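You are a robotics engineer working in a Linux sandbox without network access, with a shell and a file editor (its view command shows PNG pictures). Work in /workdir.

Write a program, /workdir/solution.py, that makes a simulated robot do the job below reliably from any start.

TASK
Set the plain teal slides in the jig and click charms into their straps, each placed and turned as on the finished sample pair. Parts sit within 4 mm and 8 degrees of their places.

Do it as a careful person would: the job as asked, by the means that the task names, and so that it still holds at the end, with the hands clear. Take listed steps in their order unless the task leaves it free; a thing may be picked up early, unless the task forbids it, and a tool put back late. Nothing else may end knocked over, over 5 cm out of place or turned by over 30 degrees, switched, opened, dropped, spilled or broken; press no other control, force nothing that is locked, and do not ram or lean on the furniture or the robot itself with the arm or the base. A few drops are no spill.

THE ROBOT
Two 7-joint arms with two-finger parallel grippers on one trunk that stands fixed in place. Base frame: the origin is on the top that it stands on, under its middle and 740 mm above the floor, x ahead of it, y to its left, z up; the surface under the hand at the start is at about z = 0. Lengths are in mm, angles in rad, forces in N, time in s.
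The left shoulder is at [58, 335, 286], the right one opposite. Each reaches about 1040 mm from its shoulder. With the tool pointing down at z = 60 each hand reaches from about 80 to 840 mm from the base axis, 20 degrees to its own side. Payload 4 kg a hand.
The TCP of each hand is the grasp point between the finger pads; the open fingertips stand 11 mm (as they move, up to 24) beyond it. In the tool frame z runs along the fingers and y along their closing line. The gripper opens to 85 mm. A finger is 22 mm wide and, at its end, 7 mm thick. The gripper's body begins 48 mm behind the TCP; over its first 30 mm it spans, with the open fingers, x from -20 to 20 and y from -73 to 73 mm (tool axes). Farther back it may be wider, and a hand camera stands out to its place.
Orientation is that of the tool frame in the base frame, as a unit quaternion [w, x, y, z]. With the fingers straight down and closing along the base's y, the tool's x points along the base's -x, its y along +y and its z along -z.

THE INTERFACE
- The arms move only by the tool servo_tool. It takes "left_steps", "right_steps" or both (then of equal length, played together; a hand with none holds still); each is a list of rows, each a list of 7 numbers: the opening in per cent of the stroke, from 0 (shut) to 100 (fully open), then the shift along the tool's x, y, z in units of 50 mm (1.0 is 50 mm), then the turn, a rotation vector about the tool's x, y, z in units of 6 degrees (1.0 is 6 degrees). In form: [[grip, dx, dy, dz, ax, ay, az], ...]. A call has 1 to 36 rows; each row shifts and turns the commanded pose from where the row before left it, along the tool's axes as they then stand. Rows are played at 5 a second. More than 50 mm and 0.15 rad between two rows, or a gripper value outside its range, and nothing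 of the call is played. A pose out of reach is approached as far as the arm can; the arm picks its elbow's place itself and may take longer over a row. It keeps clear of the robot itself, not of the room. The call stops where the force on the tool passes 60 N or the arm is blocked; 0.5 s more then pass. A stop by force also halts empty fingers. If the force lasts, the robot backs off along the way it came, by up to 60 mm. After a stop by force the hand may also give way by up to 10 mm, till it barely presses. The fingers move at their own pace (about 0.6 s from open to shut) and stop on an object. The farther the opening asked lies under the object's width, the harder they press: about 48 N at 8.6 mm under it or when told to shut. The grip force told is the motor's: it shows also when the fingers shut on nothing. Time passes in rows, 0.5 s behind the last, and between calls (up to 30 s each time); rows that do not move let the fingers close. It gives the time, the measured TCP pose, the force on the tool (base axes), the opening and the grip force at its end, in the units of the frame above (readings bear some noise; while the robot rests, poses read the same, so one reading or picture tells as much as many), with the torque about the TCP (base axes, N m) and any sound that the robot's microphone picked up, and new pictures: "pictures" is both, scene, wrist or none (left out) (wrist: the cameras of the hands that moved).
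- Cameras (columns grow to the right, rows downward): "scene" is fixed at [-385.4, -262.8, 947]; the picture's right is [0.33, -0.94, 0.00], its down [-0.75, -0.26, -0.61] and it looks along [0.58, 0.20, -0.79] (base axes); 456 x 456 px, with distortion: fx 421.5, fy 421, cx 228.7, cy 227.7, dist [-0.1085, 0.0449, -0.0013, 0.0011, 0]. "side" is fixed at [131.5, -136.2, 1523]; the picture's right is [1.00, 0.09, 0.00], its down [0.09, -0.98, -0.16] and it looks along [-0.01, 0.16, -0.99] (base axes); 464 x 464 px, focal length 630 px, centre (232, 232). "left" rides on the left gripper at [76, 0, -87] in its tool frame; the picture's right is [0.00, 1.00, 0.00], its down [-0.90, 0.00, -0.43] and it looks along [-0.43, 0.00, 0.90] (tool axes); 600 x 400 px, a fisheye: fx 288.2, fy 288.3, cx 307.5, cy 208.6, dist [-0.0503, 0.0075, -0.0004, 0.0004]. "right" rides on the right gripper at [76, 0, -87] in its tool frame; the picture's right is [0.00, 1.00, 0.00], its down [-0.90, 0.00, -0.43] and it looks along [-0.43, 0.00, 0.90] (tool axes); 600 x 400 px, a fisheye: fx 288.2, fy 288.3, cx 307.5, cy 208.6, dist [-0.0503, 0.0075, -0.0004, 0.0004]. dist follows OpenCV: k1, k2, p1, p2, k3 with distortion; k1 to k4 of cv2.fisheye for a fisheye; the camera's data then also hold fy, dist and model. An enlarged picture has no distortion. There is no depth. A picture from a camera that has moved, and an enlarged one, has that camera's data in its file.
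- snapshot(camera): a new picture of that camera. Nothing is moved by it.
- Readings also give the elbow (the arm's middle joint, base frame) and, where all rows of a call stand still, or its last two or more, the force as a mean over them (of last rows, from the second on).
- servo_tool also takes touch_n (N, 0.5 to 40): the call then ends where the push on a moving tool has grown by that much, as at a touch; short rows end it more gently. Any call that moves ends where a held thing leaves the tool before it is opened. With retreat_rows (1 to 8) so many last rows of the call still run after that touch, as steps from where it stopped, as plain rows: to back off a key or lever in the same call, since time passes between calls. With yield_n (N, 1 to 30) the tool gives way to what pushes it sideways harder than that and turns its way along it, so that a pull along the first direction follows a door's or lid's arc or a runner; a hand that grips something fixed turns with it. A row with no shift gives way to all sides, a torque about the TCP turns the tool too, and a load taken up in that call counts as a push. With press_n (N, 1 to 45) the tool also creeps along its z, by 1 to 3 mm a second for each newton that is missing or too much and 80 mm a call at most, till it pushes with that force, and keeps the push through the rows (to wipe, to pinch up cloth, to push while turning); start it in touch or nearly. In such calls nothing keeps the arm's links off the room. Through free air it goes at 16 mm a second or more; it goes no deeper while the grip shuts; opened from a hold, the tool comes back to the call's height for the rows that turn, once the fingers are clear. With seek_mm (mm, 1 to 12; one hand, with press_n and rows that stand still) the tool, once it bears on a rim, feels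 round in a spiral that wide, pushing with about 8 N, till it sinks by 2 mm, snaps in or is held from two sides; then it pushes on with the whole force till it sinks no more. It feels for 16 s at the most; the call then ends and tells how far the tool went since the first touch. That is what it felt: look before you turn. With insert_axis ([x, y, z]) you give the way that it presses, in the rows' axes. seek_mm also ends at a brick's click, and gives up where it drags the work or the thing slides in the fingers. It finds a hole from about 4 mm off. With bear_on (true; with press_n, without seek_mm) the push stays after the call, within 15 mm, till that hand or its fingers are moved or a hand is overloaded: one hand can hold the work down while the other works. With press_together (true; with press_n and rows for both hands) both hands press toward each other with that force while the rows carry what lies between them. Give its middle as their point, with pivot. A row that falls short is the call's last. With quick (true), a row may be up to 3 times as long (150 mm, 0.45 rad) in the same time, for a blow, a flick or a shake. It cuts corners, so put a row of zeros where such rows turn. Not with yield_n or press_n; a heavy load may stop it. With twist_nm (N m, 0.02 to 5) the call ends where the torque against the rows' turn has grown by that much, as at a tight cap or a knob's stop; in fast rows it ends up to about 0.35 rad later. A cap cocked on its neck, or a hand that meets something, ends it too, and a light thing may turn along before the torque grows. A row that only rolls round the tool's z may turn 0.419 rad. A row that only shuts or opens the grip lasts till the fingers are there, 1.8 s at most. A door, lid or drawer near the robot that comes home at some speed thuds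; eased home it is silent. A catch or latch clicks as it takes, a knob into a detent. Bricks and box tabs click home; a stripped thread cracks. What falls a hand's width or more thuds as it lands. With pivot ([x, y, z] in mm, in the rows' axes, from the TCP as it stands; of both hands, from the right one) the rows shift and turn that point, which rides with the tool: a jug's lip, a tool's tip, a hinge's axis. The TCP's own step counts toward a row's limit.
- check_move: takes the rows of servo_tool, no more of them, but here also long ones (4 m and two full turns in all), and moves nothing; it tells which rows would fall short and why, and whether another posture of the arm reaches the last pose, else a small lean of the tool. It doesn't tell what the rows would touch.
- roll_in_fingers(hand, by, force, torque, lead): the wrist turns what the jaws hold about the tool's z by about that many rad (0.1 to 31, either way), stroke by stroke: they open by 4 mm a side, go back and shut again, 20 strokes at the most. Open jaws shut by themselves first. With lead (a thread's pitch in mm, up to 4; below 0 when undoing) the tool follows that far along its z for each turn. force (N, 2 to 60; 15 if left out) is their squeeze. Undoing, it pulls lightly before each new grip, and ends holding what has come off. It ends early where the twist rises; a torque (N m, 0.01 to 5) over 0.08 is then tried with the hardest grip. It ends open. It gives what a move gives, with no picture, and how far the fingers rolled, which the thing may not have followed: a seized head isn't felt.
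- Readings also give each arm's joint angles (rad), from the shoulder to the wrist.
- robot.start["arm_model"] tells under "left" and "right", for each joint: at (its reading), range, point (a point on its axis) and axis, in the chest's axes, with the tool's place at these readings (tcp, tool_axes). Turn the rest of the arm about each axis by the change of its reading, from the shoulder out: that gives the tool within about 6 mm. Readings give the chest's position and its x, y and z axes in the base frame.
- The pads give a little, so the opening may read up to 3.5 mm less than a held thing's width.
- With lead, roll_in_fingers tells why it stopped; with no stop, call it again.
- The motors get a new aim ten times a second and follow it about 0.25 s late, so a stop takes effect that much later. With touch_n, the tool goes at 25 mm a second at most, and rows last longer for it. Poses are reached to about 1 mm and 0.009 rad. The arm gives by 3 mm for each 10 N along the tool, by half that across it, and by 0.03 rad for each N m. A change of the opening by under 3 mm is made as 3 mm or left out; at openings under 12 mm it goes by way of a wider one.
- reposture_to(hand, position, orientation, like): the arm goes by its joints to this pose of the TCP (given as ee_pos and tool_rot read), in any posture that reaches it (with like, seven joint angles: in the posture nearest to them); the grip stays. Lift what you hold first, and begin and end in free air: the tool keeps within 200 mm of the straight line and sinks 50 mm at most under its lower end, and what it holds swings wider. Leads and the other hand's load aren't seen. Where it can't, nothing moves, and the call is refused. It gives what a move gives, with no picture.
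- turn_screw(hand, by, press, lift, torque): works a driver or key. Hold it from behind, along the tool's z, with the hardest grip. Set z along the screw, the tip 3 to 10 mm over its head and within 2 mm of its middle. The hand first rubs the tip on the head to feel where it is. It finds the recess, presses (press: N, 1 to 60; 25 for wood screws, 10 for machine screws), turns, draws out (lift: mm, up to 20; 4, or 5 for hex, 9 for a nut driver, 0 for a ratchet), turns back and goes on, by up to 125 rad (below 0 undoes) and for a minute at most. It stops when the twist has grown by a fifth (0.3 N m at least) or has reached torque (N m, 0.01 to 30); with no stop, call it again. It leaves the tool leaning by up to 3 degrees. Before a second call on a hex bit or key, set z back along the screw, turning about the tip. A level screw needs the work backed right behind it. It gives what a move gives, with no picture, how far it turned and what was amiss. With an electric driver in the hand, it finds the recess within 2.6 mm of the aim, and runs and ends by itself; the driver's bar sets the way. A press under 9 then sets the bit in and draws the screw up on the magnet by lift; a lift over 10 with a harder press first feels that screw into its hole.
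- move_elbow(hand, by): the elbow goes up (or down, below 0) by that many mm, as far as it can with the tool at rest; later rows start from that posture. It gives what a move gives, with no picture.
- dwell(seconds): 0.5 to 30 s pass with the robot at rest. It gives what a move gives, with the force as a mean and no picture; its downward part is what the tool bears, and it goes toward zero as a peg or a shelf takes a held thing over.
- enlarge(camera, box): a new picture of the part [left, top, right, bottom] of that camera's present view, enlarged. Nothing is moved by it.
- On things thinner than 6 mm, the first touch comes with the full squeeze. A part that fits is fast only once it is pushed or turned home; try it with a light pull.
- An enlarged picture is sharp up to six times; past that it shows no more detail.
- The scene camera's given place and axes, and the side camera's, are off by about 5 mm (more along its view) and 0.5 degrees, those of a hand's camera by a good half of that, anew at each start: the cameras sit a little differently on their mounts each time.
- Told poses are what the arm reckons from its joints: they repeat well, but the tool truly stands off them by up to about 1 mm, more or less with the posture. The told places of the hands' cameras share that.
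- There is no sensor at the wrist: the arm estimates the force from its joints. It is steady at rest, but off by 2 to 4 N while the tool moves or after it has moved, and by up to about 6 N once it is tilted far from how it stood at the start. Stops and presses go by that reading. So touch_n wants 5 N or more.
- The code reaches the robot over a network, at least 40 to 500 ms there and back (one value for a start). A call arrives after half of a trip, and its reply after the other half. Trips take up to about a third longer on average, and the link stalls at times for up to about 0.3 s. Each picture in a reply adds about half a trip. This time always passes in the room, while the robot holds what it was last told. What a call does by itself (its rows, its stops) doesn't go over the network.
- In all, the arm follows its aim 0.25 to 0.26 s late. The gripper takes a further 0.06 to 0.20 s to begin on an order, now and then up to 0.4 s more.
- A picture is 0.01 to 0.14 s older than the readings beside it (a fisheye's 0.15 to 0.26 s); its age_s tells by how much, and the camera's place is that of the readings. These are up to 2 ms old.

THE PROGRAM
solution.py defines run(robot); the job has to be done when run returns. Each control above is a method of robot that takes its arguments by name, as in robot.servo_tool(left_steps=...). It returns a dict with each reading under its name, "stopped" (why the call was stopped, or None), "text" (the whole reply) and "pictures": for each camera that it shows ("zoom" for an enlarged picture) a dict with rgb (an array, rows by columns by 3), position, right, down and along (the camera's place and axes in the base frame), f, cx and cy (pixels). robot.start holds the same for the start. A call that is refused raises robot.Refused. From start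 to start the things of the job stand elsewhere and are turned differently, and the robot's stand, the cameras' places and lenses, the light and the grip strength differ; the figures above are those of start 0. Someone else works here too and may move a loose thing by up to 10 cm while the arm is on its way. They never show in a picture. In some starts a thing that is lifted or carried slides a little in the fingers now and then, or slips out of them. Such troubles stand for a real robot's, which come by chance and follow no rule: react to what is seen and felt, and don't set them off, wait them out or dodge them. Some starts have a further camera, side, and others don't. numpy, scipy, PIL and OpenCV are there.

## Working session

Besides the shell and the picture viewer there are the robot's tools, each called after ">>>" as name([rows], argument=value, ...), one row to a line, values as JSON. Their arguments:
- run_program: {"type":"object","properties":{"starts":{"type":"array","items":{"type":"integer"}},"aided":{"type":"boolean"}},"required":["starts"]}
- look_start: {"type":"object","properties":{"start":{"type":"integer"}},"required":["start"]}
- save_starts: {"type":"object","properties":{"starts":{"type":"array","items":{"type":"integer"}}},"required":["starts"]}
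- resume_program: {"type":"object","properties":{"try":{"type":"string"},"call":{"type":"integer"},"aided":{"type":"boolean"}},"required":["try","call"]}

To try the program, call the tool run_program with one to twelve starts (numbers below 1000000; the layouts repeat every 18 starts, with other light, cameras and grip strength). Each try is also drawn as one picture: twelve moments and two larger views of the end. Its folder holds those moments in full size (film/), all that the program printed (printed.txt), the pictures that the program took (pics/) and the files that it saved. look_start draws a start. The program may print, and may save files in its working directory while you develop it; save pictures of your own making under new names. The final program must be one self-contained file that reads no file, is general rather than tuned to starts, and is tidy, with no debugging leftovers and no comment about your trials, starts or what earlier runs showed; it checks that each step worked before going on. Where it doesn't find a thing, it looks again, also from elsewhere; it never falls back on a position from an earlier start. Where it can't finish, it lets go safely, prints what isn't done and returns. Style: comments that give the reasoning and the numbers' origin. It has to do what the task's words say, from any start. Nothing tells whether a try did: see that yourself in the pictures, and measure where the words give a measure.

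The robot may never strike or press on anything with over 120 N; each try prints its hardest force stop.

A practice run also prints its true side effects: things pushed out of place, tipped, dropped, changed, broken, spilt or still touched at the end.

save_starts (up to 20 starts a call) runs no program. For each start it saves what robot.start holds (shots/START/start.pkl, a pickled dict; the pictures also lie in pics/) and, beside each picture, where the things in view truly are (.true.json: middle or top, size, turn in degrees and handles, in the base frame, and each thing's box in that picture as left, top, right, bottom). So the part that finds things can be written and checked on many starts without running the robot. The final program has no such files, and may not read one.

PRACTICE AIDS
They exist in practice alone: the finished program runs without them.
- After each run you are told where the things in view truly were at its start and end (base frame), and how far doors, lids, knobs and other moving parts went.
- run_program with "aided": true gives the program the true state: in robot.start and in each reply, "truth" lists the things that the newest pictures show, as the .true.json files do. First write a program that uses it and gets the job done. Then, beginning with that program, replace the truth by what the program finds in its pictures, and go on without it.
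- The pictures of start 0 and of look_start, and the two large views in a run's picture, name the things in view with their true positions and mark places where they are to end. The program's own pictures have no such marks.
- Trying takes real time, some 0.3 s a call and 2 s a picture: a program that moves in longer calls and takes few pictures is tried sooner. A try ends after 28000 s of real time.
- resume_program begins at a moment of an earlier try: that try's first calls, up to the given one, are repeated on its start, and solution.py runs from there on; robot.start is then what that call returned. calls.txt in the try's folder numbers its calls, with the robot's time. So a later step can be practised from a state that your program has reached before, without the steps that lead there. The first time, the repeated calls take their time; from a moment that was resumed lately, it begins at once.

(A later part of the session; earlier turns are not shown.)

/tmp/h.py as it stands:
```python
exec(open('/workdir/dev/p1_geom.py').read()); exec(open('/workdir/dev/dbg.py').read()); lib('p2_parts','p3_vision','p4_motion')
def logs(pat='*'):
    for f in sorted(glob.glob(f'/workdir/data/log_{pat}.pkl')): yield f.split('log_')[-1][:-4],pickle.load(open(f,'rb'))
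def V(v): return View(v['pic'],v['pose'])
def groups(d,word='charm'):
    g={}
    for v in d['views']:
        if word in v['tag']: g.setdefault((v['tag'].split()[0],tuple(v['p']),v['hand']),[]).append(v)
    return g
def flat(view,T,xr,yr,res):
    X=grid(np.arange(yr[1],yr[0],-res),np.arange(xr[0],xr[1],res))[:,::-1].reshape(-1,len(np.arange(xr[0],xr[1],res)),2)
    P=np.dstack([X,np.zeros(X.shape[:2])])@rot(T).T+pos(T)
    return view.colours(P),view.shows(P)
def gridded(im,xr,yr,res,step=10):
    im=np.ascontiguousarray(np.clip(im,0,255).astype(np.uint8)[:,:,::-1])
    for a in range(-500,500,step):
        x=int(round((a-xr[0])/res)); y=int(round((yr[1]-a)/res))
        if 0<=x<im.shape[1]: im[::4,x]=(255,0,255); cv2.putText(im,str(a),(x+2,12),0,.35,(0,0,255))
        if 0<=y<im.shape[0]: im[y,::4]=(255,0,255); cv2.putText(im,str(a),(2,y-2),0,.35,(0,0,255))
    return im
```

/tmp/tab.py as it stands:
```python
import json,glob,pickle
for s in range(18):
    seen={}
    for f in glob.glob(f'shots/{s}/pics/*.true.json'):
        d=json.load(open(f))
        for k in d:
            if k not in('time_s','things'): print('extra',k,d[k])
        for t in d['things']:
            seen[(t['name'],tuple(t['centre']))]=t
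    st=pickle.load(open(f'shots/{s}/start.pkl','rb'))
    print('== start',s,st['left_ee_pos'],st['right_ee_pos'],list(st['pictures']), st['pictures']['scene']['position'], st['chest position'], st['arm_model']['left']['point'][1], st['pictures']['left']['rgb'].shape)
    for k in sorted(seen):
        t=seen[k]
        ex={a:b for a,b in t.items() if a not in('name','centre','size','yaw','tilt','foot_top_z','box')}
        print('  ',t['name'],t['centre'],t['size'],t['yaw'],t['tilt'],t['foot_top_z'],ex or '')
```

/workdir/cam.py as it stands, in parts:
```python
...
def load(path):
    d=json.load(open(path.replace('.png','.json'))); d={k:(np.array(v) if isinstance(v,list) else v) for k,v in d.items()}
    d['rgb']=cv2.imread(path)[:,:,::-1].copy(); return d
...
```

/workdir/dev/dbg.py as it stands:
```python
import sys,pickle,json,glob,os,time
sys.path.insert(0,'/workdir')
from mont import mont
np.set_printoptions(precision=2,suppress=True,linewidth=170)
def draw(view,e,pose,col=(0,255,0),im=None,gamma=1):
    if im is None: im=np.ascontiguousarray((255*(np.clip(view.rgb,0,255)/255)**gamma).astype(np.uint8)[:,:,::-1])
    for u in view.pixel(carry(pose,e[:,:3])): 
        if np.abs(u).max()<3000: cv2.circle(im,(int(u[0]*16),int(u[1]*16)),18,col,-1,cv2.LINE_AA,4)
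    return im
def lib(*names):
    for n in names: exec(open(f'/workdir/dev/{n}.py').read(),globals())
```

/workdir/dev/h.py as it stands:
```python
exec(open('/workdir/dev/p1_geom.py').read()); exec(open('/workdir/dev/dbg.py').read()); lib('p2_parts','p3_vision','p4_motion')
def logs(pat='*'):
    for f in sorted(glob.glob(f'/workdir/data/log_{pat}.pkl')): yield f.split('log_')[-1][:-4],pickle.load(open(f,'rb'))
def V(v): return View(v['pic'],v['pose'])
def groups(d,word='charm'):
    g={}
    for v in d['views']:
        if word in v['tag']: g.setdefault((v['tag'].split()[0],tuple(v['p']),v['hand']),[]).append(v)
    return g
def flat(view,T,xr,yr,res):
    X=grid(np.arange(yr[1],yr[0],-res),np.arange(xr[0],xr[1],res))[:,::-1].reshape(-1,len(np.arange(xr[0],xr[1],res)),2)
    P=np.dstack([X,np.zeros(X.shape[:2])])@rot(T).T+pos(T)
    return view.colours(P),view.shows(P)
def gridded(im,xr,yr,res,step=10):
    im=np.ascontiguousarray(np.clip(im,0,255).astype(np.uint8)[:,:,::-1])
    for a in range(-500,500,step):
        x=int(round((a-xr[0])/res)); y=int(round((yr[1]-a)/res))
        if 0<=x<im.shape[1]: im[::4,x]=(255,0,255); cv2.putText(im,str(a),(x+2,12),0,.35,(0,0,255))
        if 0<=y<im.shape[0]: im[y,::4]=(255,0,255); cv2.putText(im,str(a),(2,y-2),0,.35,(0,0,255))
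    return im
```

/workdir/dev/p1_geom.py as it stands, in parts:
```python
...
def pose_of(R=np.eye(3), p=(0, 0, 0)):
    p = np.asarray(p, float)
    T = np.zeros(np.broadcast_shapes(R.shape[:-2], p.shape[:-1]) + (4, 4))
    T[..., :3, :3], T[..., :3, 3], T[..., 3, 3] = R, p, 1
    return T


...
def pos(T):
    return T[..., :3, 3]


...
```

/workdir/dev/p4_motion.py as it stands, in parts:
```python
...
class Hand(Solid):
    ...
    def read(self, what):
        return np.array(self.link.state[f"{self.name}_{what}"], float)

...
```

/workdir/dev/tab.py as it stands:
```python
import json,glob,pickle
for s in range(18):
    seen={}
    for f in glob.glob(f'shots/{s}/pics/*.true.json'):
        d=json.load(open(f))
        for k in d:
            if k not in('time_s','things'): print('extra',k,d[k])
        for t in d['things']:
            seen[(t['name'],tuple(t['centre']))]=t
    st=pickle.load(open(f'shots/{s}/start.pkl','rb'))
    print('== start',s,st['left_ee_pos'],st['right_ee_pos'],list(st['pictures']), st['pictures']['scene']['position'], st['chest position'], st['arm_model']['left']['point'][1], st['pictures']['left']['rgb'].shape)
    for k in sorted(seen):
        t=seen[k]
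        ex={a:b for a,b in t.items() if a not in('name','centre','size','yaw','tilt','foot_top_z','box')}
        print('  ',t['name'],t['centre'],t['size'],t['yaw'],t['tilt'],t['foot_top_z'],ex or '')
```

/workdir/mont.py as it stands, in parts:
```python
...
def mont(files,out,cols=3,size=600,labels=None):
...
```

View /workdir/start0/pics/000_scene.png

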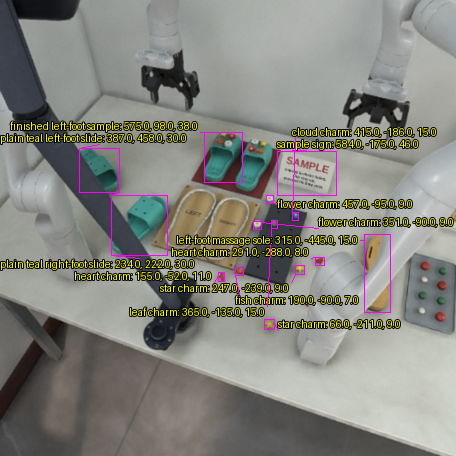

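```bash
cd /workdir; cat > /tmp/t.py <<'E'
exec(open('/workdir/dev/h.py').read())
P=pickle.load(open('data/poses.pkl','rb'))
print(type(P), len(P))
k=list(P)[0] if isinstance(P,dict) else P[0]; print(k, P[k] if isinstance(P,dict) else '')
E
python /tmp/t.py; python dev/tab.py | grep -E "==|heart|fish|star charm|flower|plain" | cut -c1-110 | awk '/==/{print $1,$2,$3; next}{print}' | head -230
```

```text
<class 'dict'> 80
('006_start13', 'fish', (np.float64(234.0), np.float64(-335.0), np.float64(7.0)), 'right') [[   0.83   -0.02   -0.56  234.41]
 [  -0.56    0.04   -0.83 -335.05]
 [   0.04    1.      0.02    6.44]
 [   0.      0.      0.      1.  ]]
== start 0
   fish charm [163.0, -286.0, 7.0] [23.0, 14.0, 17.0] -37.0 90 [0.0, 14.0] 
   fish charm [190.0, -90.0, 7.0] [23.0, 14.0, 17.0] -72.0 90 [-1.0, 15.0] 
   flower charm [351.0, -90.0, 9.0] [21.0, 23.0, 17.0] -42.0 0 [0.0, 17.0] 
   flower charm [457.0, -95.0, 9.0] [21.0, 23.0, 17.0] 46.0 0 [0.0, 17.0] 
   heart charm [155.0, -52.0, 11.0] [23.0, 21.0, 17.0] -153.0 90 [0.0, 21.0] 
   heart charm [291.0, -288.0, 8.0] [23.0, 21.0, 17.0] -41.0 45 [-6.0, 21.0] 
   plain teal left-foot slide [387.0, 458.0, 30.0] [85.0, 214.0, 60.0] 146.0 0 [0.0, 60.0] 
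   plain teal right-foot slide [234.0, 222.0, 30.0] [85.0, 214.0, 60.0] -100.0 0 [0.0, 60.0] 
   star charm [66.0, -211.0, 9.0] [24.0, 22.0, 17.0] -134.0 0 [0.0, 17.0] 
   star charm [247.0, -239.0, 9.0] [24.0, 22.0, 17.0] -37.0 0 [0.0, 17.0] 
== start 1
   fish charm [334.0, -59.0, 7.0] [23.0, 14.0, 17.0] -150.0 90 [-1.0, 15.0] 
   fish charm [503.0, 38.0, 7.0] [23.0, 14.0, 17.0] -136.0 90 [0.0, 14.0] 
   flower charm [24.0, 83.0, 9.0] [21.0, 23.0, 17.0] 157.0 0 [0.0, 17.0] 
   flower charm [230.0, 115.0, 8.0] [21.0, 23.0, 17.0] 127.0 42 [-6.0, 21.0] 
   heart charm [50.0, 192.0, 8.0] [23.0, 21.0, 17.0] -43.0 45 [-6.0, 21.0] 
   heart charm [157.0, 311.0, 8.0] [23.0, 21.0, 17.0] 8.0 45 [-6.0, 21.0] 
   plain teal left-foot slide [450.0, 600.0, 30.0] [85.0, 214.0, 60.0] -92.0 0 [0.0, 60.0] 
   plain teal right-foot slide [312.0, 437.0, 30.0] [85.0, 214.0, 60.0] 74.0 0 [0.0, 60.0] 
   star charm [145.0, -2.0, 9.0] [24.0, 22.0, 17.0] 122.0 0 [0.0, 17.0] 
   star charm [375.0, -111.0, 9.0] [24.0, 22.0, 17.0] 142.0 0 [0.0, 17.0] 
== start 2
   fish charm [359.0, -149.0, 7.0] [23.0, 14.0, 17.0] 145.0 90 [-1.0, 15.0] 
   fish charm [378.0, 7.0, 11.0] [23.0, 14.0, 17.0] -12.0 137 [0.0, 22.0] 
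   flower charm [84.0, -42.0, 9.0] [21.0, 23.0, 17.0] -9.0 0 [0.0, 17.0] 
   flower charm [429.0, 8.0, 9.0] [21.0, 23.0, 17.0] 124.0 0 [0.0, 17.0] 
   heart charm [189.0, -139.0, 11.0] [23.0, 21.0, 17.0] 3.0 90 [0.0, 21.0] 
   heart charm [269.0, 15.0, 9.0] [23.0, 21.0, 17.0] -1.0 3 [0.0, 18.0] 
   plain teal left-foot slide [217.0, 525.0, 30.0] [85.0, 214.0, 60.0] -46.0 0 [0.0, 60.0] 
   plain teal right-foot slide [259.0, 328.0, 30.0] [85.0, 214.0, 60.0] -107.0 0 [0.0, 60.0] 
   star charm [151.0, 130.0, 9.0] [24.0, 22.0, 17.0] 128.0 0 [0.0, 17.0] 
   star charm [339.0, -211.0, 9.0] [24.0, 22.0, 17.0] -50.0 0 [0.0, 17.0] 
== start 3
   fish charm [87.0, -207.0, 7.0] [23.0, 14.0, 17.0] 126.0 90 [-1.0, 15.0] 
   fish charm [268.0, -88.0, 7.0] [23.0, 14.0, 17.0] 31.0 90 [0.0, 14.0] 
   flower charm [243.0, -253.0, 9.0] [21.0, 23.0, 17.0] -118.0 0 [0.0, 17.0] 
   flower charm [462.0, -244.0, 9.0] [21.0, 23.0, 17.0] 136.0 0 [0.0, 17.0] 
   heart charm [141.0, 4.0, 8.0] [23.0, 21.0, 17.0] -39.0 45 [-6.0, 21.0] 
   heart charm [475.0, -121.0, 11.0] [23.0, 21.0, 17.0] 50.0 90 [0.0, 21.0] 
   plain teal left-foot slide [345.0, 476.0, 30.0] [85.0, 214.0, 60.0] -168.0 0 [0.0, 60.0] 
   plain teal right-foot slide [325.0, 211.0, 30.0] [85.0, 214.0, 60.0] 82.0 0 [0.0, 60.0] 
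   star charm [139.0, -255.0, 9.0] [24.0, 22.0, 17.0] 39.0 0 [0.0, 17.0] 
   star charm [412.0, -92.0, 10.0] [24.0, 22.0, 17.0] -1.0 90 [-4.0, 25.0] 
== start 4
   fish charm [395.0, -290.0, 7.0] [23.0, 14.0, 17.0] 178.0 90 [0.0, 14.0] 
   fish charm [444.0, -31.0, 7.0] [23.0, 14.0, 17.0] 164.0 90 [0.0, 14.0] 
   flower charm [333.0, -300.0, 9.0] [21.0, 23.0, 17.0] -40.0 0 [0.0, 17.0] 
   flower charm [512.0, -118.0, 9.0] [21.0, 23.0, 17.0] -178.0 0 [0.0, 17.0] 
   heart charm [183.0, 204.0, 11.0] [23.0, 21.0, 17.0] 80.0 90 [0.0, 21.0] 
   heart charm [479.0, -201.0, 8.0] [23.0, 21.0, 17.0] 158.0 45 [-6.0, 21.0] 
   plain teal left-foot slide [460.0, 411.0, 30.0] [85.0, 214.0, 60.0] -121.0 0 [0.0, 60.0] 
   plain teal right-foot slide [342.0, 249.0, 30.0] [85.0, 214.0, 60.0] -87.0 0 [0.0, 60.0] 
   star charm [37.0, -163.0, 9.0] [24.0, 22.0, 17.0] -153.0 0 [0.0, 17.0] 
   star charm [462.0, -112.0, 9.0] [24.0, 22.0, 17.0] 152.0 0 [0.0, 17.0] 
== start 5
   fish charm [307.0, -397.0, 7.0] [23.0, 14.0, 17.0] 176.0 90 [-1.0, 15.0] 
   fish charm [443.0, -316.0, 7.0] [23.0, 14.0, 17.0] -15.0 90 [-1.0, 15.0] 
   flower charm [106.0, -214.0, 9.0] [21.0, 23.0, 17.0] -80.0 0 [0.0, 17.0] 
   flower charm [201.0, -245.0, 11.0] [21.0, 23.0, 17.0] 179.0 90 [-2.0, 24.0] 
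   heart charm [113.0, -135.0, 11.0] [23.0, 21.0, 17.0] -177.0 90 [0.0, 21.0] 
   heart charm [220.0, -429.0, 8.0] [23.0, 21.0, 17.0] -47.0 45 [-6.0, 21.0] 
   plain teal left-foot slide [362.0, 287.0, 30.0] [85.0, 214.0, 60.0] 1.0 0 [0.0, 60.0] 
   plain teal right-foot slide [174.0, 70.0, 30.0] [85.0, 214.0, 60.0] -92.0 0 [0.0, 60.0] 
   star charm [330.0, -463.0, 9.0] [24.0, 22.0, 17.0] -97.0 0 [0.0, 17.0] 
   star charm [398.0, -208.0, 8.0] [24.0, 22.0, 17.0] -125.0 43 [-9.0, 24.0] 
== start 6
   fish charm [23.0, -104.0, 7.0] [23.0, 14.0, 17.0] 101.0 90 [-1.0, 15.0] 
   fish charm [438.0, -201.0, 7.0] [23.0, 14.0, 17.0] -83.0 90 [-1.0, 15.0] 
   flower charm [188.0, -306.0, 9.0] [21.0, 23.0, 17.0] 62.0 0 [0.0, 17.0] 
   flower charm [395.0, -128.0, 9.0] [21.0, 23.0, 17.0] -168.0 0 [0.0, 17.0] 
   heart charm [91.0, -250.0, 11.0] [23.0, 21.0, 17.0] -97.0 90 [0.0, 21.0] 
   heart charm [164.0, -142.0, 11.0] [23.0, 21.0, 17.0] 14.0 90 [0.0, 21.0] 
   plain teal left-foot slide [370.0, 361.0, 30.0] [85.0, 214.0, 60.0] 88.0 0 [0.0, 60.0] 
   plain teal right-foot slide [225.0, 197.0, 30.0] [85.0, 214.0, 60.0] -69.0 0 [0.0, 60.0] 
   star charm [260.0, -346.0, 9.0] [24.0, 22.0, 17.0] -104.0 0 [0.0, 17.0] 
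   star charm [442.0, -154.0, 9.0] [24.0, 22.0, 17.0] -18.0 0 [0.0, 17.0] 
== start 7
   fish charm [20.0, 162.0, 7.0] [23.0, 14.0, 17.0] -16.0 90 [0.0, 14.0] 
   fish charm [348.0, -66.0, 7.0] [23.0, 14.0, 17.0] -109.0 90 [-1.0, 15.0] 
   flower charm [121.0, 13.0, 9.0] [21.0, 23.0, 17.0] 63.0 0 [0.0, 17.0] 
   flower charm [147.0, 220.0, 9.0] [21.0, 23.0, 17.0] 57.0 180 [0.0, 17.0] 
   heart charm [88.0, 188.0, 8.0] [23.0, 21.0, 17.0] -161.0 45 [-6.0, 21.0] 
   heart charm [445.0, 126.0, 7.0] [23.0, 21.0, 17.0] 68.0 90 [-8.0, 23.0] 
   plain teal left-foot slide [189.0, 668.0, 30.0] [85.0, 214.0, 60.0] -38.0 0 [0.0, 60.0] 
   plain teal right-foot slide [249.0, 434.0, 30.0] [85.0, 214.0, 60.0] -104.0 0 [0.0, 60.0] 
   star charm [130.0, 237.0, 9.0] [24.0, 22.0, 17.0] 58.0 0 [0.0, 17.0] 
   star charm [359.0, -112.0, 9.0] [24.0, 22.0, 17.0] 50.0 0 [0.0, 17.0] 
== start 8
   fish charm [102.0, -85.0, 7.0] [23.0, 14.0, 17.0] 104.0 90 [0.0, 14.0] 
   fish charm [477.0, -103.0, 7.0] [23.0, 14.0, 17.0] -41.0 90 [-1.0, 15.0] 
   flower charm [107.0, 15.0, 9.0] [21.0, 23.0, 17.0] 93.0 0 [0.0, 17.0] 
   flower charm [135.0, -234.0, 9.0] [21.0, 23.0, 17.0] -103.0 0 [0.0, 17.0] 
   heart charm [135.0, -24.0, 8.0] [23.0, 21.0, 17.0] 95.0 45 [-6.0, 21.0] 
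   heart charm [373.0, -282.0, 11.0] [23.0, 21.0, 17.0] 34.0 90 [0.0, 21.0] 
   plain teal left-foot slide [422.0, 450.0, 30.0] [85.0, 214.0, 60.0] -60.0 0 [0.0, 60.0] 
   plain teal right-foot slide [272.0, 283.0, 30.0] [85.0, 214.0, 60.0] -85.0 0 [0.0, 60.0] 
   star charm [263.0, -92.0, 9.0] [24.0, 22.0, 17.0] -144.0 0 [0.0, 17.0] 
   star charm [509.0, -184.0, 9.0] [24.0, 22.0, 17.0] 7.0 0 [0.0, 17.0] 
== start 9
   fish charm [107.0, -223.0, 7.0] [23.0, 14.0, 17.0] -178.0 90 [-1.0, 15.0] 
   fish charm [150.0, -114.0, 7.0] [23.0, 14.0, 17.0] 176.0 90 [-1.0, 15.0] 
   flower charm [242.0, -299.0, 9.0] [21.0, 23.0, 17.0] 18.0 0 [0.0, 17.0] 
   flower charm [348.0, -275.0, 9.0] [21.0, 23.0, 17.0] -176.0 0 [0.0, 17.0] 
   heart charm [216.0, -90.0, 8.0] [23.0, 21.0, 17.0] 159.0 45 [-6.0, 21.0] 
   heart charm [362.0, -85.0, 6.0] [23.0, 21.0, 17.0] -71.0 54 [-11.0, 24.0] 
   plain teal left-foot slide [273.0, 442.0, 30.0] [85.0, 214.0, 60.0] -65.0 0 [0.0, 60.0] 
   plain teal right-foot slide [271.0, 238.0, 30.0] [85.0, 214.0, 60.0] 83.0 0 [0.0, 60.0] 
   star charm [118.0, 15.0, 9.0] [24.0, 22.0, 17.0] 137.0 0 [0.0, 17.0] 
   star charm [498.0, -120.0, 9.0] [24.0, 22.0, 17.0] 107.0 0 [0.0, 17.0] 
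== start 10
   fish charm [119.0, -275.0, 7.0] [23.0, 14.0, 17.0] 160.0 90 [-1.0, 15.0] 
   fish charm [175.0, -168.0, 7.0] [23.0, 14.0, 17.0] 104.0 90 [0.0, 14.0] 
   flower charm [67.0, -124.0, 9.0] [21.0, 23.0, 17.0] -87.0 0 [0.0, 17.0] 
   flower charm [142.0, -218.0, 9.0] [21.0, 23.0, 17.0] -23.0 0 [0.0, 17.0] 
   heart charm [413.0, -355.0, 11.0] [23.0, 21.0, 17.0] 10.0 90 [0.0, 21.0] 
   heart charm [504.0, -246.0, 8.0] [23.0, 21.0, 17.0] -82.0 45 [-6.0, 21.0] 
   plain teal left-foot slide [421.0, 312.0, 30.0] [85.0, 214.0, 60.0] 8.0 0 [0.0, 60.0] 
   plain teal right-foot slide [223.0, 161.0, 30.0] [85.0, 214.0, 60.0] 128.0 0 [0.0, 60.0] 
   star charm [81.0, -26.0, 9.0] [24.0, 22.0, 17.0] 60.0 0 [0.0, 17.0] 
   star charm [346.0, -191.0, 11.0] [24.0, 22.0, 17.0] -27.0 90 [-4.0, 25.0] 
== start 11
   fish charm [127.0, -48.0, 7.0] [23.0, 14.0, 17.0] -87.0 90 [-1.0, 15.0] 
   fish charm [483.0, -342.0, 7.0] [23.0, 14.0, 17.0] -40.0 90 [-1.0, 15.0] 
   flower charm [393.0, -363.0, 9.0] [21.0, 23.0, 17.0] -66.0 0 [0.0, 17.0] 
   flower charm [472.0, -198.0, 9.0] [21.0, 23.0, 17.0] 55.0 0 [0.0, 17.0] 
   heart charm [101.0, -108.0, 8.0] [23.0, 21.0, 17.0] 116.0 45 [-6.0, 21.0] 
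   heart charm [276.0, -184.0, 13.0] [23.0, 21.0, 17.0] 3.0 145 [0.0, 26.0] 
   plain teal left-foot slide [322.0, 338.0, 30.0] [85.0, 214.0, 60.0] -68.0 0 [0.0, 60.0] 
   plain teal right-foot slide [367.0, 161.0, 30.0] [85.0, 214.0, 60.0] -90.0 0 [0.0, 60.0] 
   star charm [201.0, -323.0, 8.0] [24.0, 22.0, 17.0] 92.0 43 [-9.0, 24.0] 
   star charm [444.0, -125.0, 8.0] [24.0, 22.0, 17.0] 104.0 45 [-6.0, 22.0] 
== start 12
   fish charm [121.0, -122.0, 7.0] [23.0, 14.0, 17.0] 2.0 90 [0.0, 14.0] 
   fish charm [454.0, -478.0, 7.0] [23.0, 14.0, 17.0] 79.0 90 [-1.0, 15.0] 
   flower charm [235.0, -288.0, 9.0] [21.0, 23.0, 17.0] 121.0 0 [0.0, 17.0] 
   flower charm [438.0, -352.0, 9.0] [21.0, 23.0, 17.0] 111.0 0 [0.0, 17.0] 
   heart charm [15.0, -250.0, 8.0] [23.0, 21.0, 17.0] 178.0 45 [-6.0, 21.0] 
   heart charm [228.0, -479.0, 11.0] [23.0, 21.0, 17.0] 68.0 90 [0.0, 21.0] 
   plain teal left-foot slide [296.0, 173.0, 30.0] [85.0, 214.0, 60.0] -90.0 0 [0.0, 60.0] 
   plain teal right-foot slide [284.0, 39.0, 30.0] [85.0, 214.0, 60.0] 83.0 0 [0.0, 60.0] 
   star charm [55.0, -438.0, 9.0] [24.0, 22.0, 17.0] 158.0 0 [0.0, 17.0] 
   star charm [78.0, -191.0, 9.0] [24.0, 22.0, 17.0] -73.0 0 [0.0, 17.0] 
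== start 13
   fish charm [51.0, -167.0, 7.0] [23.0, 14.0, 17.0] 61.0 90 [-1.0, 15.0] 
   fish charm [234.0, -335.0, 7.0] [23.0, 14.0, 17.0] -34.0 90 [0.0, 14.0] 
   flower charm [101.0, 54.0, 9.0] [21.0, 23.0, 17.0] 19.0 180 [0.0, 17.0] 
   flower charm [437.0, -197.0, 9.0] [21.0, 23.0, 17.0] -132.0 0 [0.0, 17.0] 
   heart charm [58.0, -90.0, 8.0] [23.0, 21.0, 17.0] 74.0 45 [-6.0, 21.0] 
   heart charm [285.0, -139.0, 8.0] [23.0, 21.0, 17.0] -147.0 45 [-6.0, 21.0] 
   plain teal left-foot slide [242.0, 385.0, 30.0] [85.0, 214.0, 60.0] 92.0 0 [0.0, 60.0] 
   plain teal right-foot slide [222.0, 214.0, 30.0] [85.0, 214.0, 60.0] -90.0 0 [0.0, 60.0] 
   star charm [61.0, -241.0, 9.0] [24.0, 22.0, 17.0] -117.0 0 [0.0, 17.0] 
   star charm [318.0, -289.0, 9.0] [24.0, 22.0, 17.0] 93.0 0 [0.0, 17.0] 
== start 14
   fish charm [315.0, -194.0, 9.0] [23.0, 14.0, 17.0] -27.0 180 [0.0, 17.0] 
   fish charm [395.0, -189.0, 7.0] [23.0, 14.0, 17.0] 159.0 90 [0.0, 14.0] 
   flower charm [69.0, -64.0, 9.0] [21.0, 23.0, 17.0] 20.0 0 [0.0, 17.0] 
   flower charm [193.0, -360.0, 9.0] [21.0, 23.0, 17.0] 5.0 0 [0.0, 17.0] 
   heart charm [124.0, -119.0, 11.0] [23.0, 21.0, 17.0] -119.0 90 [0.0, 21.0] 
   heart charm [504.0, -257.0, 8.0] [23.0, 21.0, 17.0] -115.0 45 [-6.0, 21.0] 
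   plain teal left-foot slide [258.0, 350.0, 30.0] [85.0, 214.0, 60.0] 45.0 0 [0.0, 60.0] 
   plain teal right-foot slide [249.0, 135.0, 30.0] [85.0, 214.0, 60.0] -82.0 0 [0.0, 60.0] 
   star charm [123.0, -259.0, 9.0] [24.0, 22.0, 17.0] -46.0 0 [0.0, 17.0] 
   star charm [380.0, -357.0, 9.0] [24.0, 22.0, 17.0] 162.0 0 [0.0, 17.0] 
== start 15
   fish charm [6.0, -100.0, 7.0] [23.0, 14.0, 17.0] 73.0 90 [0.0, 14.0] 
   fish charm [444.0, -201.0, 7.0] [23.0, 14.0, 17.0] 78.0 90 [-1.0, 15.0] 
   flower charm [84.0, -100.0, 9.0] [21.0, 23.0, 17.0] -50.0 0 [0.0, 17.0] 
   flower charm [84.0, 58.0, 9.0] [21.0, 23.0, 17.0] 151.0 0 [0.0, 17.0] 
   heart charm [226.0, -308.0, 11.0] [23.0, 21.0, 17.0] 175.0 90 [0.0, 21.0] 
   heart charm [240.0, -334.0, 8.0] [23.0, 21.0, 17.0] 49.0 45 [-6.0, 21.0] 
   plain teal left-foot slide [322.0, 397.0, 30.0] [85.0, 214.0, 60.0] -50.0 0 [0.0, 60.0] 
   plain teal right-foot slide [205.0, 213.0, 30.0] [85.0, 214.0, 60.0] -94.0 0 [0.0, 60.0] 
   star charm [63.0, -247.0, 9.0] [24.0, 22.0, 17.0] -37.0 0 [0.0, 17.0] 
   star charm [113.0, -45.0, 9.0] [24.0, 22.0, 17.0] 145.0 0 [0.0, 17.0] 
== start 16
   fish charm [416.0, -358.0, 7.0] [23.0, 14.0, 17.0] 159.0 90 [-1.0, 15.0] 
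   fish charm [431.0, 102.0, 7.0] [23.0, 14.0, 17.0] -84.0 90 [0.0, 14.0] 
   flower charm [117.0, -118.0, 9.0] [21.0, 23.0, 17.0] -74.0 0 [0.0, 17.0] 
   flower charm [167.0, -16.0, 9.0] [21.0, 23.0, 17.0] -78.0 0 [0.0, 17.0] 
   heart charm [55.0, -197.0, 8.0] [23.0, 21.0, 17.0] -139.0 45 [-6.0, 21.0] 
   heart charm [487.0, -244.0, 11.0] [23.0, 21.0, 17.0] 156.0 90 [0.0, 21.0] 
   plain teal left-foot slide [361.0, 299.0, 30.0] [85.0, 214.0, 60.0] 76.0 0 [0.0, 60.0] 
   plain teal right-foot slide [271.0, 132.0, 30.0] [85.0, 214.0, 60.0] -69.0 0 [0.0, 60.0] 
   star charm [347.0, -408.0, 9.0] [24.0, 22.0, 17.0] 131.0 0 [0.0, 17.0] 
   star charm [438.0, -181.0, 9.0] [24.0, 22.0, 17.0] -128.0 0 [0.0, 17.0] 
== start 17
   fish charm [341.0, -278.0, 7.0] [23.0, 14.0, 17.0] -28.0 90 [-1.0, 15.0] 
   fish charm [493.0, -189.0, 7.0] [23.0, 14.0, 17.0] -160.0 90 [-1.0, 15.0] 
   flower charm [138.0, -34.0, 9.0] [21.0, 23.0, 17.0] 142.0 0 [0.0, 17.0] 
   flower charm [442.0, -119.0, 7.0] [21.0, 23.0, 17.0] 34.0 43 [-9.0, 24.0] 
   heart charm [254.0, -268.0, 14.0] [23.0, 21.0, 17.0] 101.0 5 [4.0, 24.0] 
   heart charm [299.0, -347.0, 8.0] [23.0, 21.0, 17.0] -45.0 45 [-6.0, 21.0] 
   plain teal left-foot slide [307.0, 412.0, 30.0] [85.0, 214.0, 60.0] 163.0 0 [0.0, 60.0] 
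   plain teal right-foot slide [334.0, 201.0, 30.0] [85.0, 214.0, 60.0] -74.0 0 [0.0, 60.0] 
   star charm [307.0, -138.0, 11.0] [24.0, 22.0, 17.0] 81.0 90 [-4.0, 25.0] 
   star charm [463.0, -325.0, 9.0] [24.0, 22.0, 17.0] 137.0 0 [0.0, 17.0] 
```

```bash
cd /workdir; cat mont.py; cat > /tmp/t.py <<'E'
exec(open('/workdir/dev/h.py').read())
for n,d in logs('007_start1'):
    vs=[v for v in d['views'] if v['tag'] in('over','jig','tile','samples')]
    print([ (v['tag'],v['pic']['rgb'].shape, round(v['pic']['f']), pos(v['pose']).round()) for v in vs])
    mont([v['pic']['rgb'][:,:,::-1].copy() for v in vs],'/tmp/a.png',3,520,[v['tag'] for v in vs])
E
python /tmp/t.py
```

```text
import sys,cv2,numpy as np
def mont(files,out,cols=3,size=600,labels=None):
    ims=[]
    for i,f in enumerate(files):
        im=cv2.imread(f) if isinstance(f,str) else f
        s=size/max(im.shape[:2]); im=cv2.resize(im,None,fx=s,fy=s,interpolation=cv2.INTER_AREA if s<1 else cv2.INTER_CUBIC)
        c=np.zeros((size,size,3),np.uint8); c[:im.shape[0],:im.shape[1]]=im[:size,:size]
        l=labels[i] if labels else (f.split('/')[-1] if isinstance(f,str) else str(i))
        cv2.putText(c,l,(3,14),0,0.45,(0,0,0),3);cv2.putText(c,l,(3,14),0,0.45,(0,255,255),1)
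        ims.append(c)
    while len(ims)%cols: ims.append(np.zeros_like(ims[0]))
    cv2.imwrite(out,np.vstack([np.hstack(ims[i:i+cols]) for i in range(0,len(ims),cols)]))
if __name__=='__main__':
    mont(sys.argv[4:],sys.argv[1],int(sys.argv[2]),int(sys.argv[3]))
[('over', (600, 600, 3), 247, array([332., 126., 464.])), ('jig', (600, 600, 3), 628, array([312., 218., 342.])), ('tile', (600, 600, 3), 565, array([459.,   2., 454.])), ('tile', (600, 600, 3), 564, array([261.,   6., 446.])), ('tile', (600, 600, 3), 565, array([220., 193., 454.])), ('tile', (600, 600, 3), 561, array([462., 236., 458.])), ('tile', (600, 600, 3), 565, array([510., 588., 461.])), ('tile', (600, 600, 3), 560, array([261., 616., 457.])), ('samples', (600, 600, 3), 687, array([580., 218., 369.]))]
```

View /tmp/a.png

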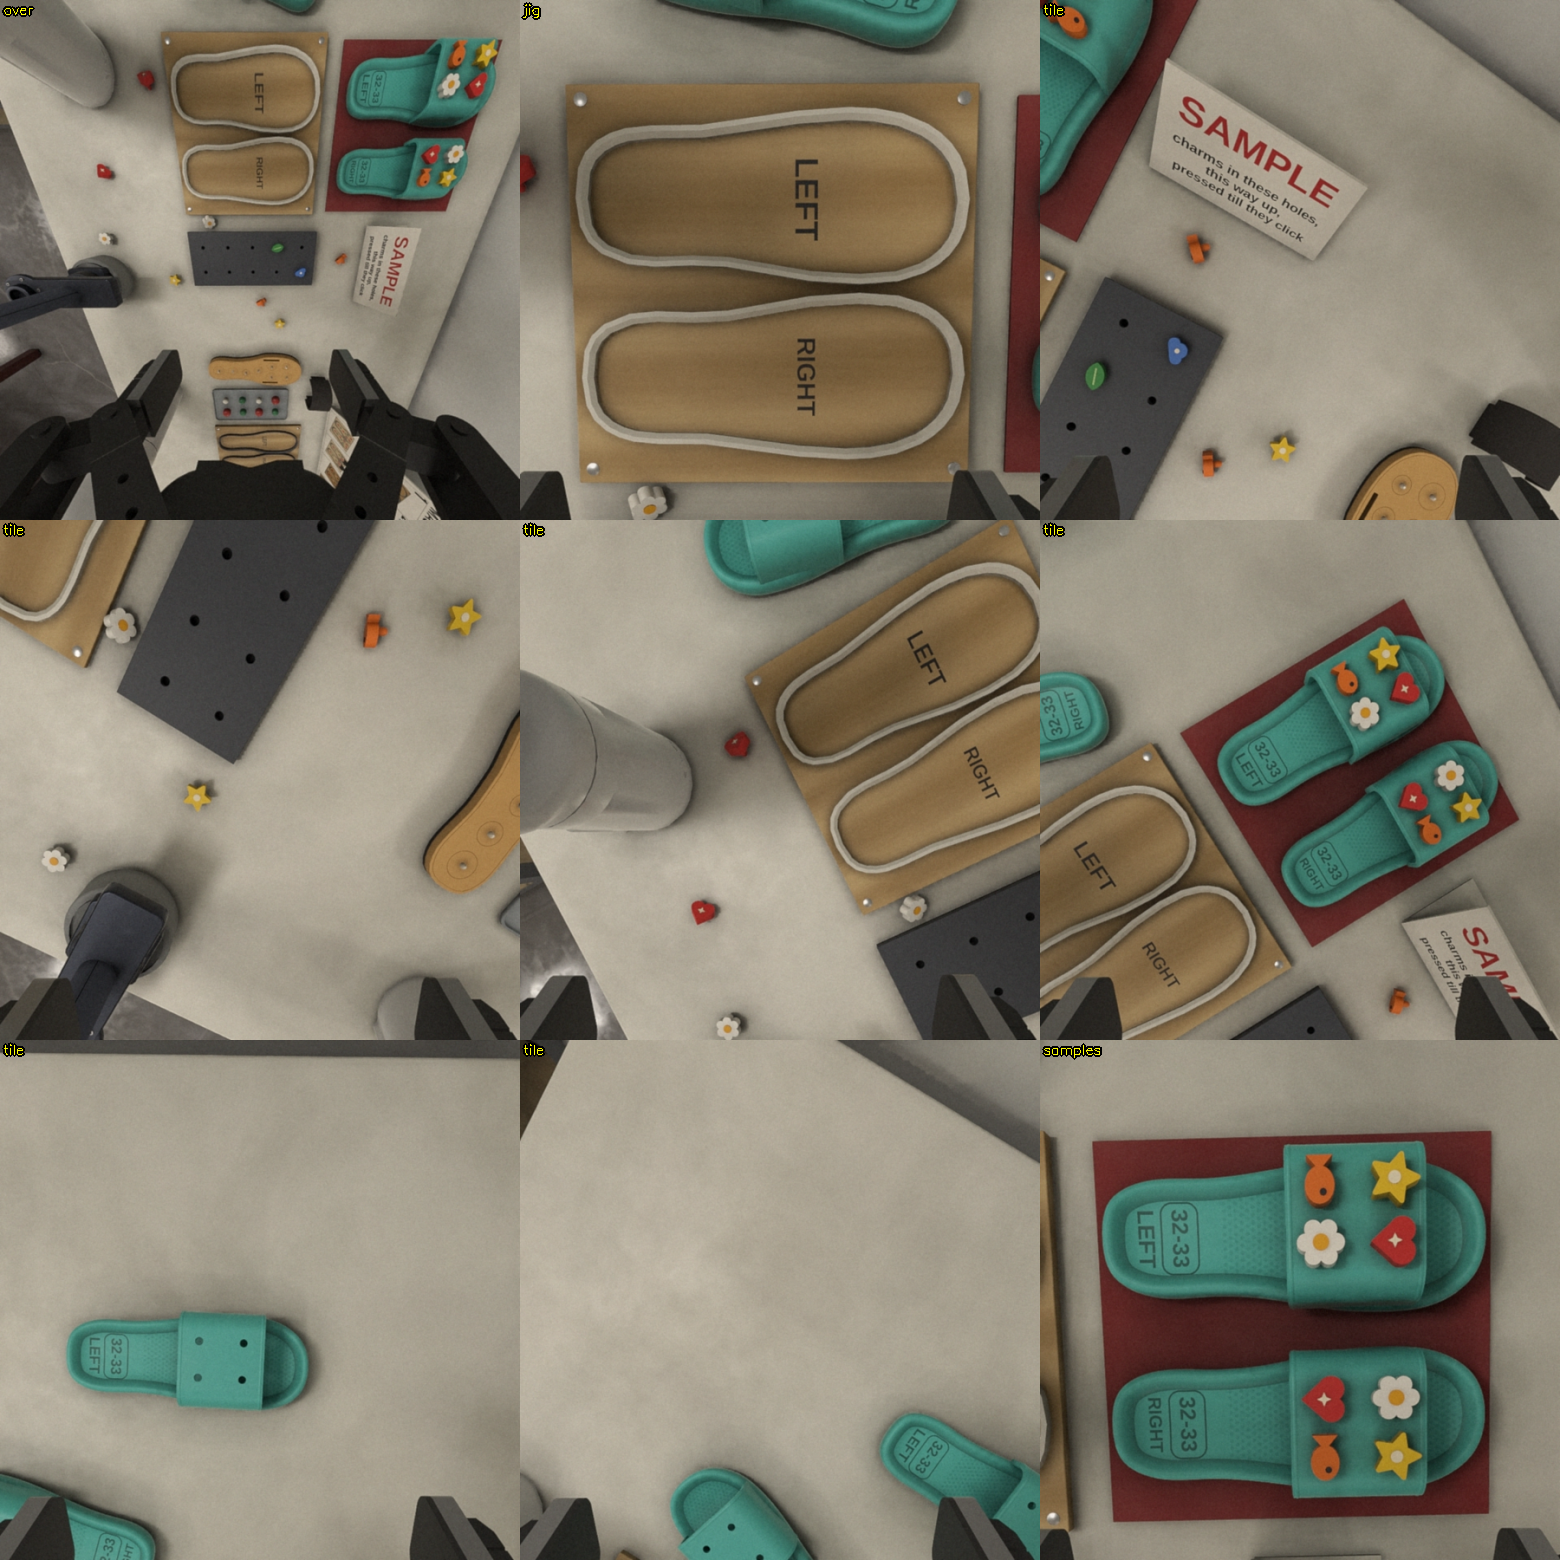

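```bash
cd /workdir; cat > /tmp/t.py <<'E'
exec(open('/workdir/dev/h.py').read())
d=pickle.load(open('runs/012_start0/log.pkl','rb')) if os.path.exists('runs/012_start0/log.pkl') else None
for n,k,r in d['calls']:
    if 'heard' in r['text']: print(n,{a:b for a,b in k.items() if 'steps' not in a}, list(r)); print(r['text'][:700]); break
st=pickle.load(open('shots/0/start.pkl','rb')); print(st['arm_model']['left']['range'])
for s in range(18):
    st=pickle.load(open(f'shots/{s}/start.pkl','rb')); print(s,st['left_ee_pos'],st['left_elbow'],st['right_ee_pos'],st['right_elbow'],st['chest position'])
a=Arm(st['arm_model']['left'],pose_of(p=st['chest position'])); print(a.upper,a.fore,a.wrist,a.shoulder)
E
python /tmp/t.py; python dev/tab.py | grep -vE "==|heart|fish|star charm|flower|plain" | awk '{$NF="";print}' | cut -c1-100 | sed 's/\[.*\] \[\(.*\)\] .* .* \[/ \1 /' | sort | uniq -c | sort -rn | head -20
```

```text
     18 sample sign  160.0, 83.0, 92.0 0.0, 
     17 cloud charm  23.0, 15.0, 17.0 6.0, 
     16 finished right-foot sample  85.0, 214.0, 69.0 3.0, 
     16 finished left-foot sample  85.0, 214.0, 69.0 3.0, 
     15 leaf charm  14.0, 23.0, 17.0 6.0, 
     12 charm rack  110.0, 256.0, 14.0 0.0, 
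      7 left-foot massage sole  92.0, 243.0, 29.0 0.0, 
      6 sandal strap  79.0, 52.0, 69.0 0.0, 
      1 large red knob  24.0, 24.0, 16.0 4.0, Traceback (most recent call last):
  File "/tmp/t.py", line 3, in <module>
    for n,k,r in d['calls']:
                 ~^^^^^^^^^
TypeError: 'NoneType' object is not subscriptable
```

```bash
cd /workdir; cat > /tmp/t.py <<'E'
exec(open('/workdir/dev/h.py').read())
d=pickle.load(open('runs/011_start0/log.pkl','rb'))
for n,k,r in d['calls']:
    if 'heard' in r['text']: print(n,{a:b for a,b in k.items() if 'steps' not in a}, list(r)); print(r['text'][:300]); break
st=pickle.load(open('shots/0/start.pkl','rb')); print(st['arm_model']['left']['range'])
for s in range(18):
    st=pickle.load(open(f'shots/{s}/start.pkl','rb')); print(s,st['left_ee_pos'],st['left_elbow'],st['right_ee_pos'],st['right_elbow'],st['chest position'])
a=Arm(st['arm_model']['left'],pose_of(p=st['chest position'])); print(a.upper,a.fore,a.wrist,a.shoulder)
E
python /tmp/t.py; cat runs/012_start0/printed.txt | cut -c1-250 | head -30; cat solution.py
```

```text
[[-3.05433, 3.05433], [-2.19911, 2.19911], [-3.05433, 3.05433], [0.03491, 2.53073], [-3.05433, 3.05433], [-2.04204, 2.04204], [-3.05433, 3.05433]]
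0 [423.9, 178.1, 311.7] [188.9, 377.0, 684.0] [498.0, -313.2, 304.6] [227.9, -474.0, 643.8] [0.2, 0.1, 285.8]
1 [509.1, 554.2, 238.2] [277.1, 366.0, 645.1] [375.3, 21.7, 256.8] [183.1, -205.0, 668.1] [-0.1, -0.0, 285.6]
2 [381.2, 483.4, 307.1] [113.1, 345.0, 702.9] [375.4, 19.5, 291.3] [173.0, -209.9, 673.0] [0.0, 0.2, 286.0]
3 [430.6, 160.9, 253.2] [206.0, 348.0, 680.1] [464.1, -282.7, 308.0] [234.9, -498.0, 629.8] [-0.2, 0.0, 285.9]
4 [472.5, 268.3, 292.6] [211.0, 431.0, 666.1] [436.6, -144.8, 329.9] [195.0, -341.1, 684.0] [0.0, -0.1, 285.9]
5 [373.2, -49.6, 258.9] [218.1, 209.0, 657.0] [423.4, -417.4, 281.5] [205.0, -202.1, 660.0] [0.0, 0.0, 285.8]
6 [543.3, 7.6, 284.0] [307.0, 215.0, 606.9] [434.4, -326.8, 286.9] [216.0, -551.9, 608.0] [-0.0, 0.1, 285.8]
7 [449.2, 638.9, 280.2] [238.0, 416.0, 657.0] [373.0, 49.2, 326.1] [173.1, -192.2, 667.0] [0.0, 0.1, 285.8]
8 [532.7, 271.5, 275.2] [299.0, 482.1, 597.0] [439.1, -136.7, 256.8] [220.1, -334.0, 675.0] [0.0, 0.0, 285.9]
9 [508.4, 192.2, 277.9] [269.2, 387.1, 647.0] [496.2, -222.7, 274.0] [252.1, -410.0, 651.9] [0.1, 0.1, 285.9]
10 [453.5, 77.1, 340.6] [211.8, 277.3, 675.1] [391.8, -377.0, 292.4] [150.9, -579.9, 612.0] [-0.0, -0.1, 285.9]
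11 [541.0, 50.3, 326.8] [289.9, 239.1, 626.0] [511.1, -438.8, 290.3] [258.9, -257.9, 649.9] [-0.1, 0.0, 285.6]
12 [538.7, -67.5, 315.2] [302.0, 129.9, 566.1] [477.8, -604.1, 240.3] [253.0, -408.0, 651.0] [-0.2, -0.1, 285.8]
13 [364.2, 93.4, 339.1] [134.0, 301.9, 698.9] [451.1, -302.7, 339.3] [204.1, -497.1, 644.1] [0.0, -0.0, 285.9]
14 [542.8, 27.3, 312.1] [300.0, 227.0, 616.1] [401.8, -367.3, 336.4] [150.9, -556.1, 629.2] [-0.1, 0.0, 285.8]
15 [437.0, 143.7, 245.9] [223.0, 341.0, 673.9] [433.3, -153.8, 288.0] [204.0, -351.9, 680.9] [-0.0, 0.0, 285.8]
16 [453.9, 73.6, 348.1] [215.0, 278.0, 673.0] [432.1, -329.0, 245.4] [188.1, -154.0, 646.1] [0.2, 0.2, 285.9]
17 [450.3, 91.9, 255.3] [235.9, 299.0, 666.8] [492.5, -373.0, 304.5] [227.9, -207.0, 652.1] [-0.1, 0.0, 285.9]
420.8349503207046 314.3580943147317 309.50025686082984 [ 59.9 330.  285.9]
15 [362.0, -22.1, 95.9] [-1.3, 2.7, 13.8] 21.8 None ['clock: 84.1']
20 [362.1, -22.1, 95.7] [-2.4, 4.3, 19.6] 21.8 None ['clock: 86.2']
25 [362.0, -22.0, 94.8] [-3.7, 6.2, 24.5] 21.8 None ['clock: 88.2', 'heard: snap']
30 [362.0, -22.3, 94.1] [-4.3, 6.4, 29.4] 21.8 None ['clock: 90.3']
35 [362.3, -22.5, 90.7] [-5.8, 5.8, 31.6] 21.8 None ['clock: 92.3']
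40 [363.0, -23.2, 84.8] [-6.8, 4.7, 37.8] 21.4 None ['clock: 94.4']
45 [363.3, -23.7, 78.8] [-5.5, 5.7, 38.0] 21.4 None ['clock: 96.5']
pull [363.0, -23.0, 81.7] [0.5, -0.7, 2.0] 21.4 stopped in row 2 (left hand): the force on the tool changed by as much as was asked; the commanded pose now lies on the row's line, as far along as the tool got ['clock: 97.7', 'heard: pop', "stopped in
def run(robot):
    for f in (15, 20, 25, 30, 35, 40, 45):
        r = robot.servo_tool(left_steps=[[0, 0, 0, 0, 0, 0, 0]] * 6, press_n=f)
        print(f, r['left_ee_pos'], r['left_force'], r['left_finger_gap'], r['stopped'], [l for l in r['text'].split('\n') if not l.startswith(('left', 'right', 'chest'))])
    r = robot.servo_tool(left_steps=[[0, 0, 0, -.02, 0, 0, 0]] * 8, touch_n=8)
    print('pull', r['left_ee_pos'], r['left_force'], r['left_finger_gap'], r['stopped'], [l for l in r['text'].split('\n') if not l.startswith(('left', 'right', 'chest'))])
    robot.servo_tool(left_steps=[[35, 0, 0, 0, 0, 0, 0]] * 4 + [[35, 0, 0, -.5, 0, 0, 0]] * 2, pictures='wrist')
```

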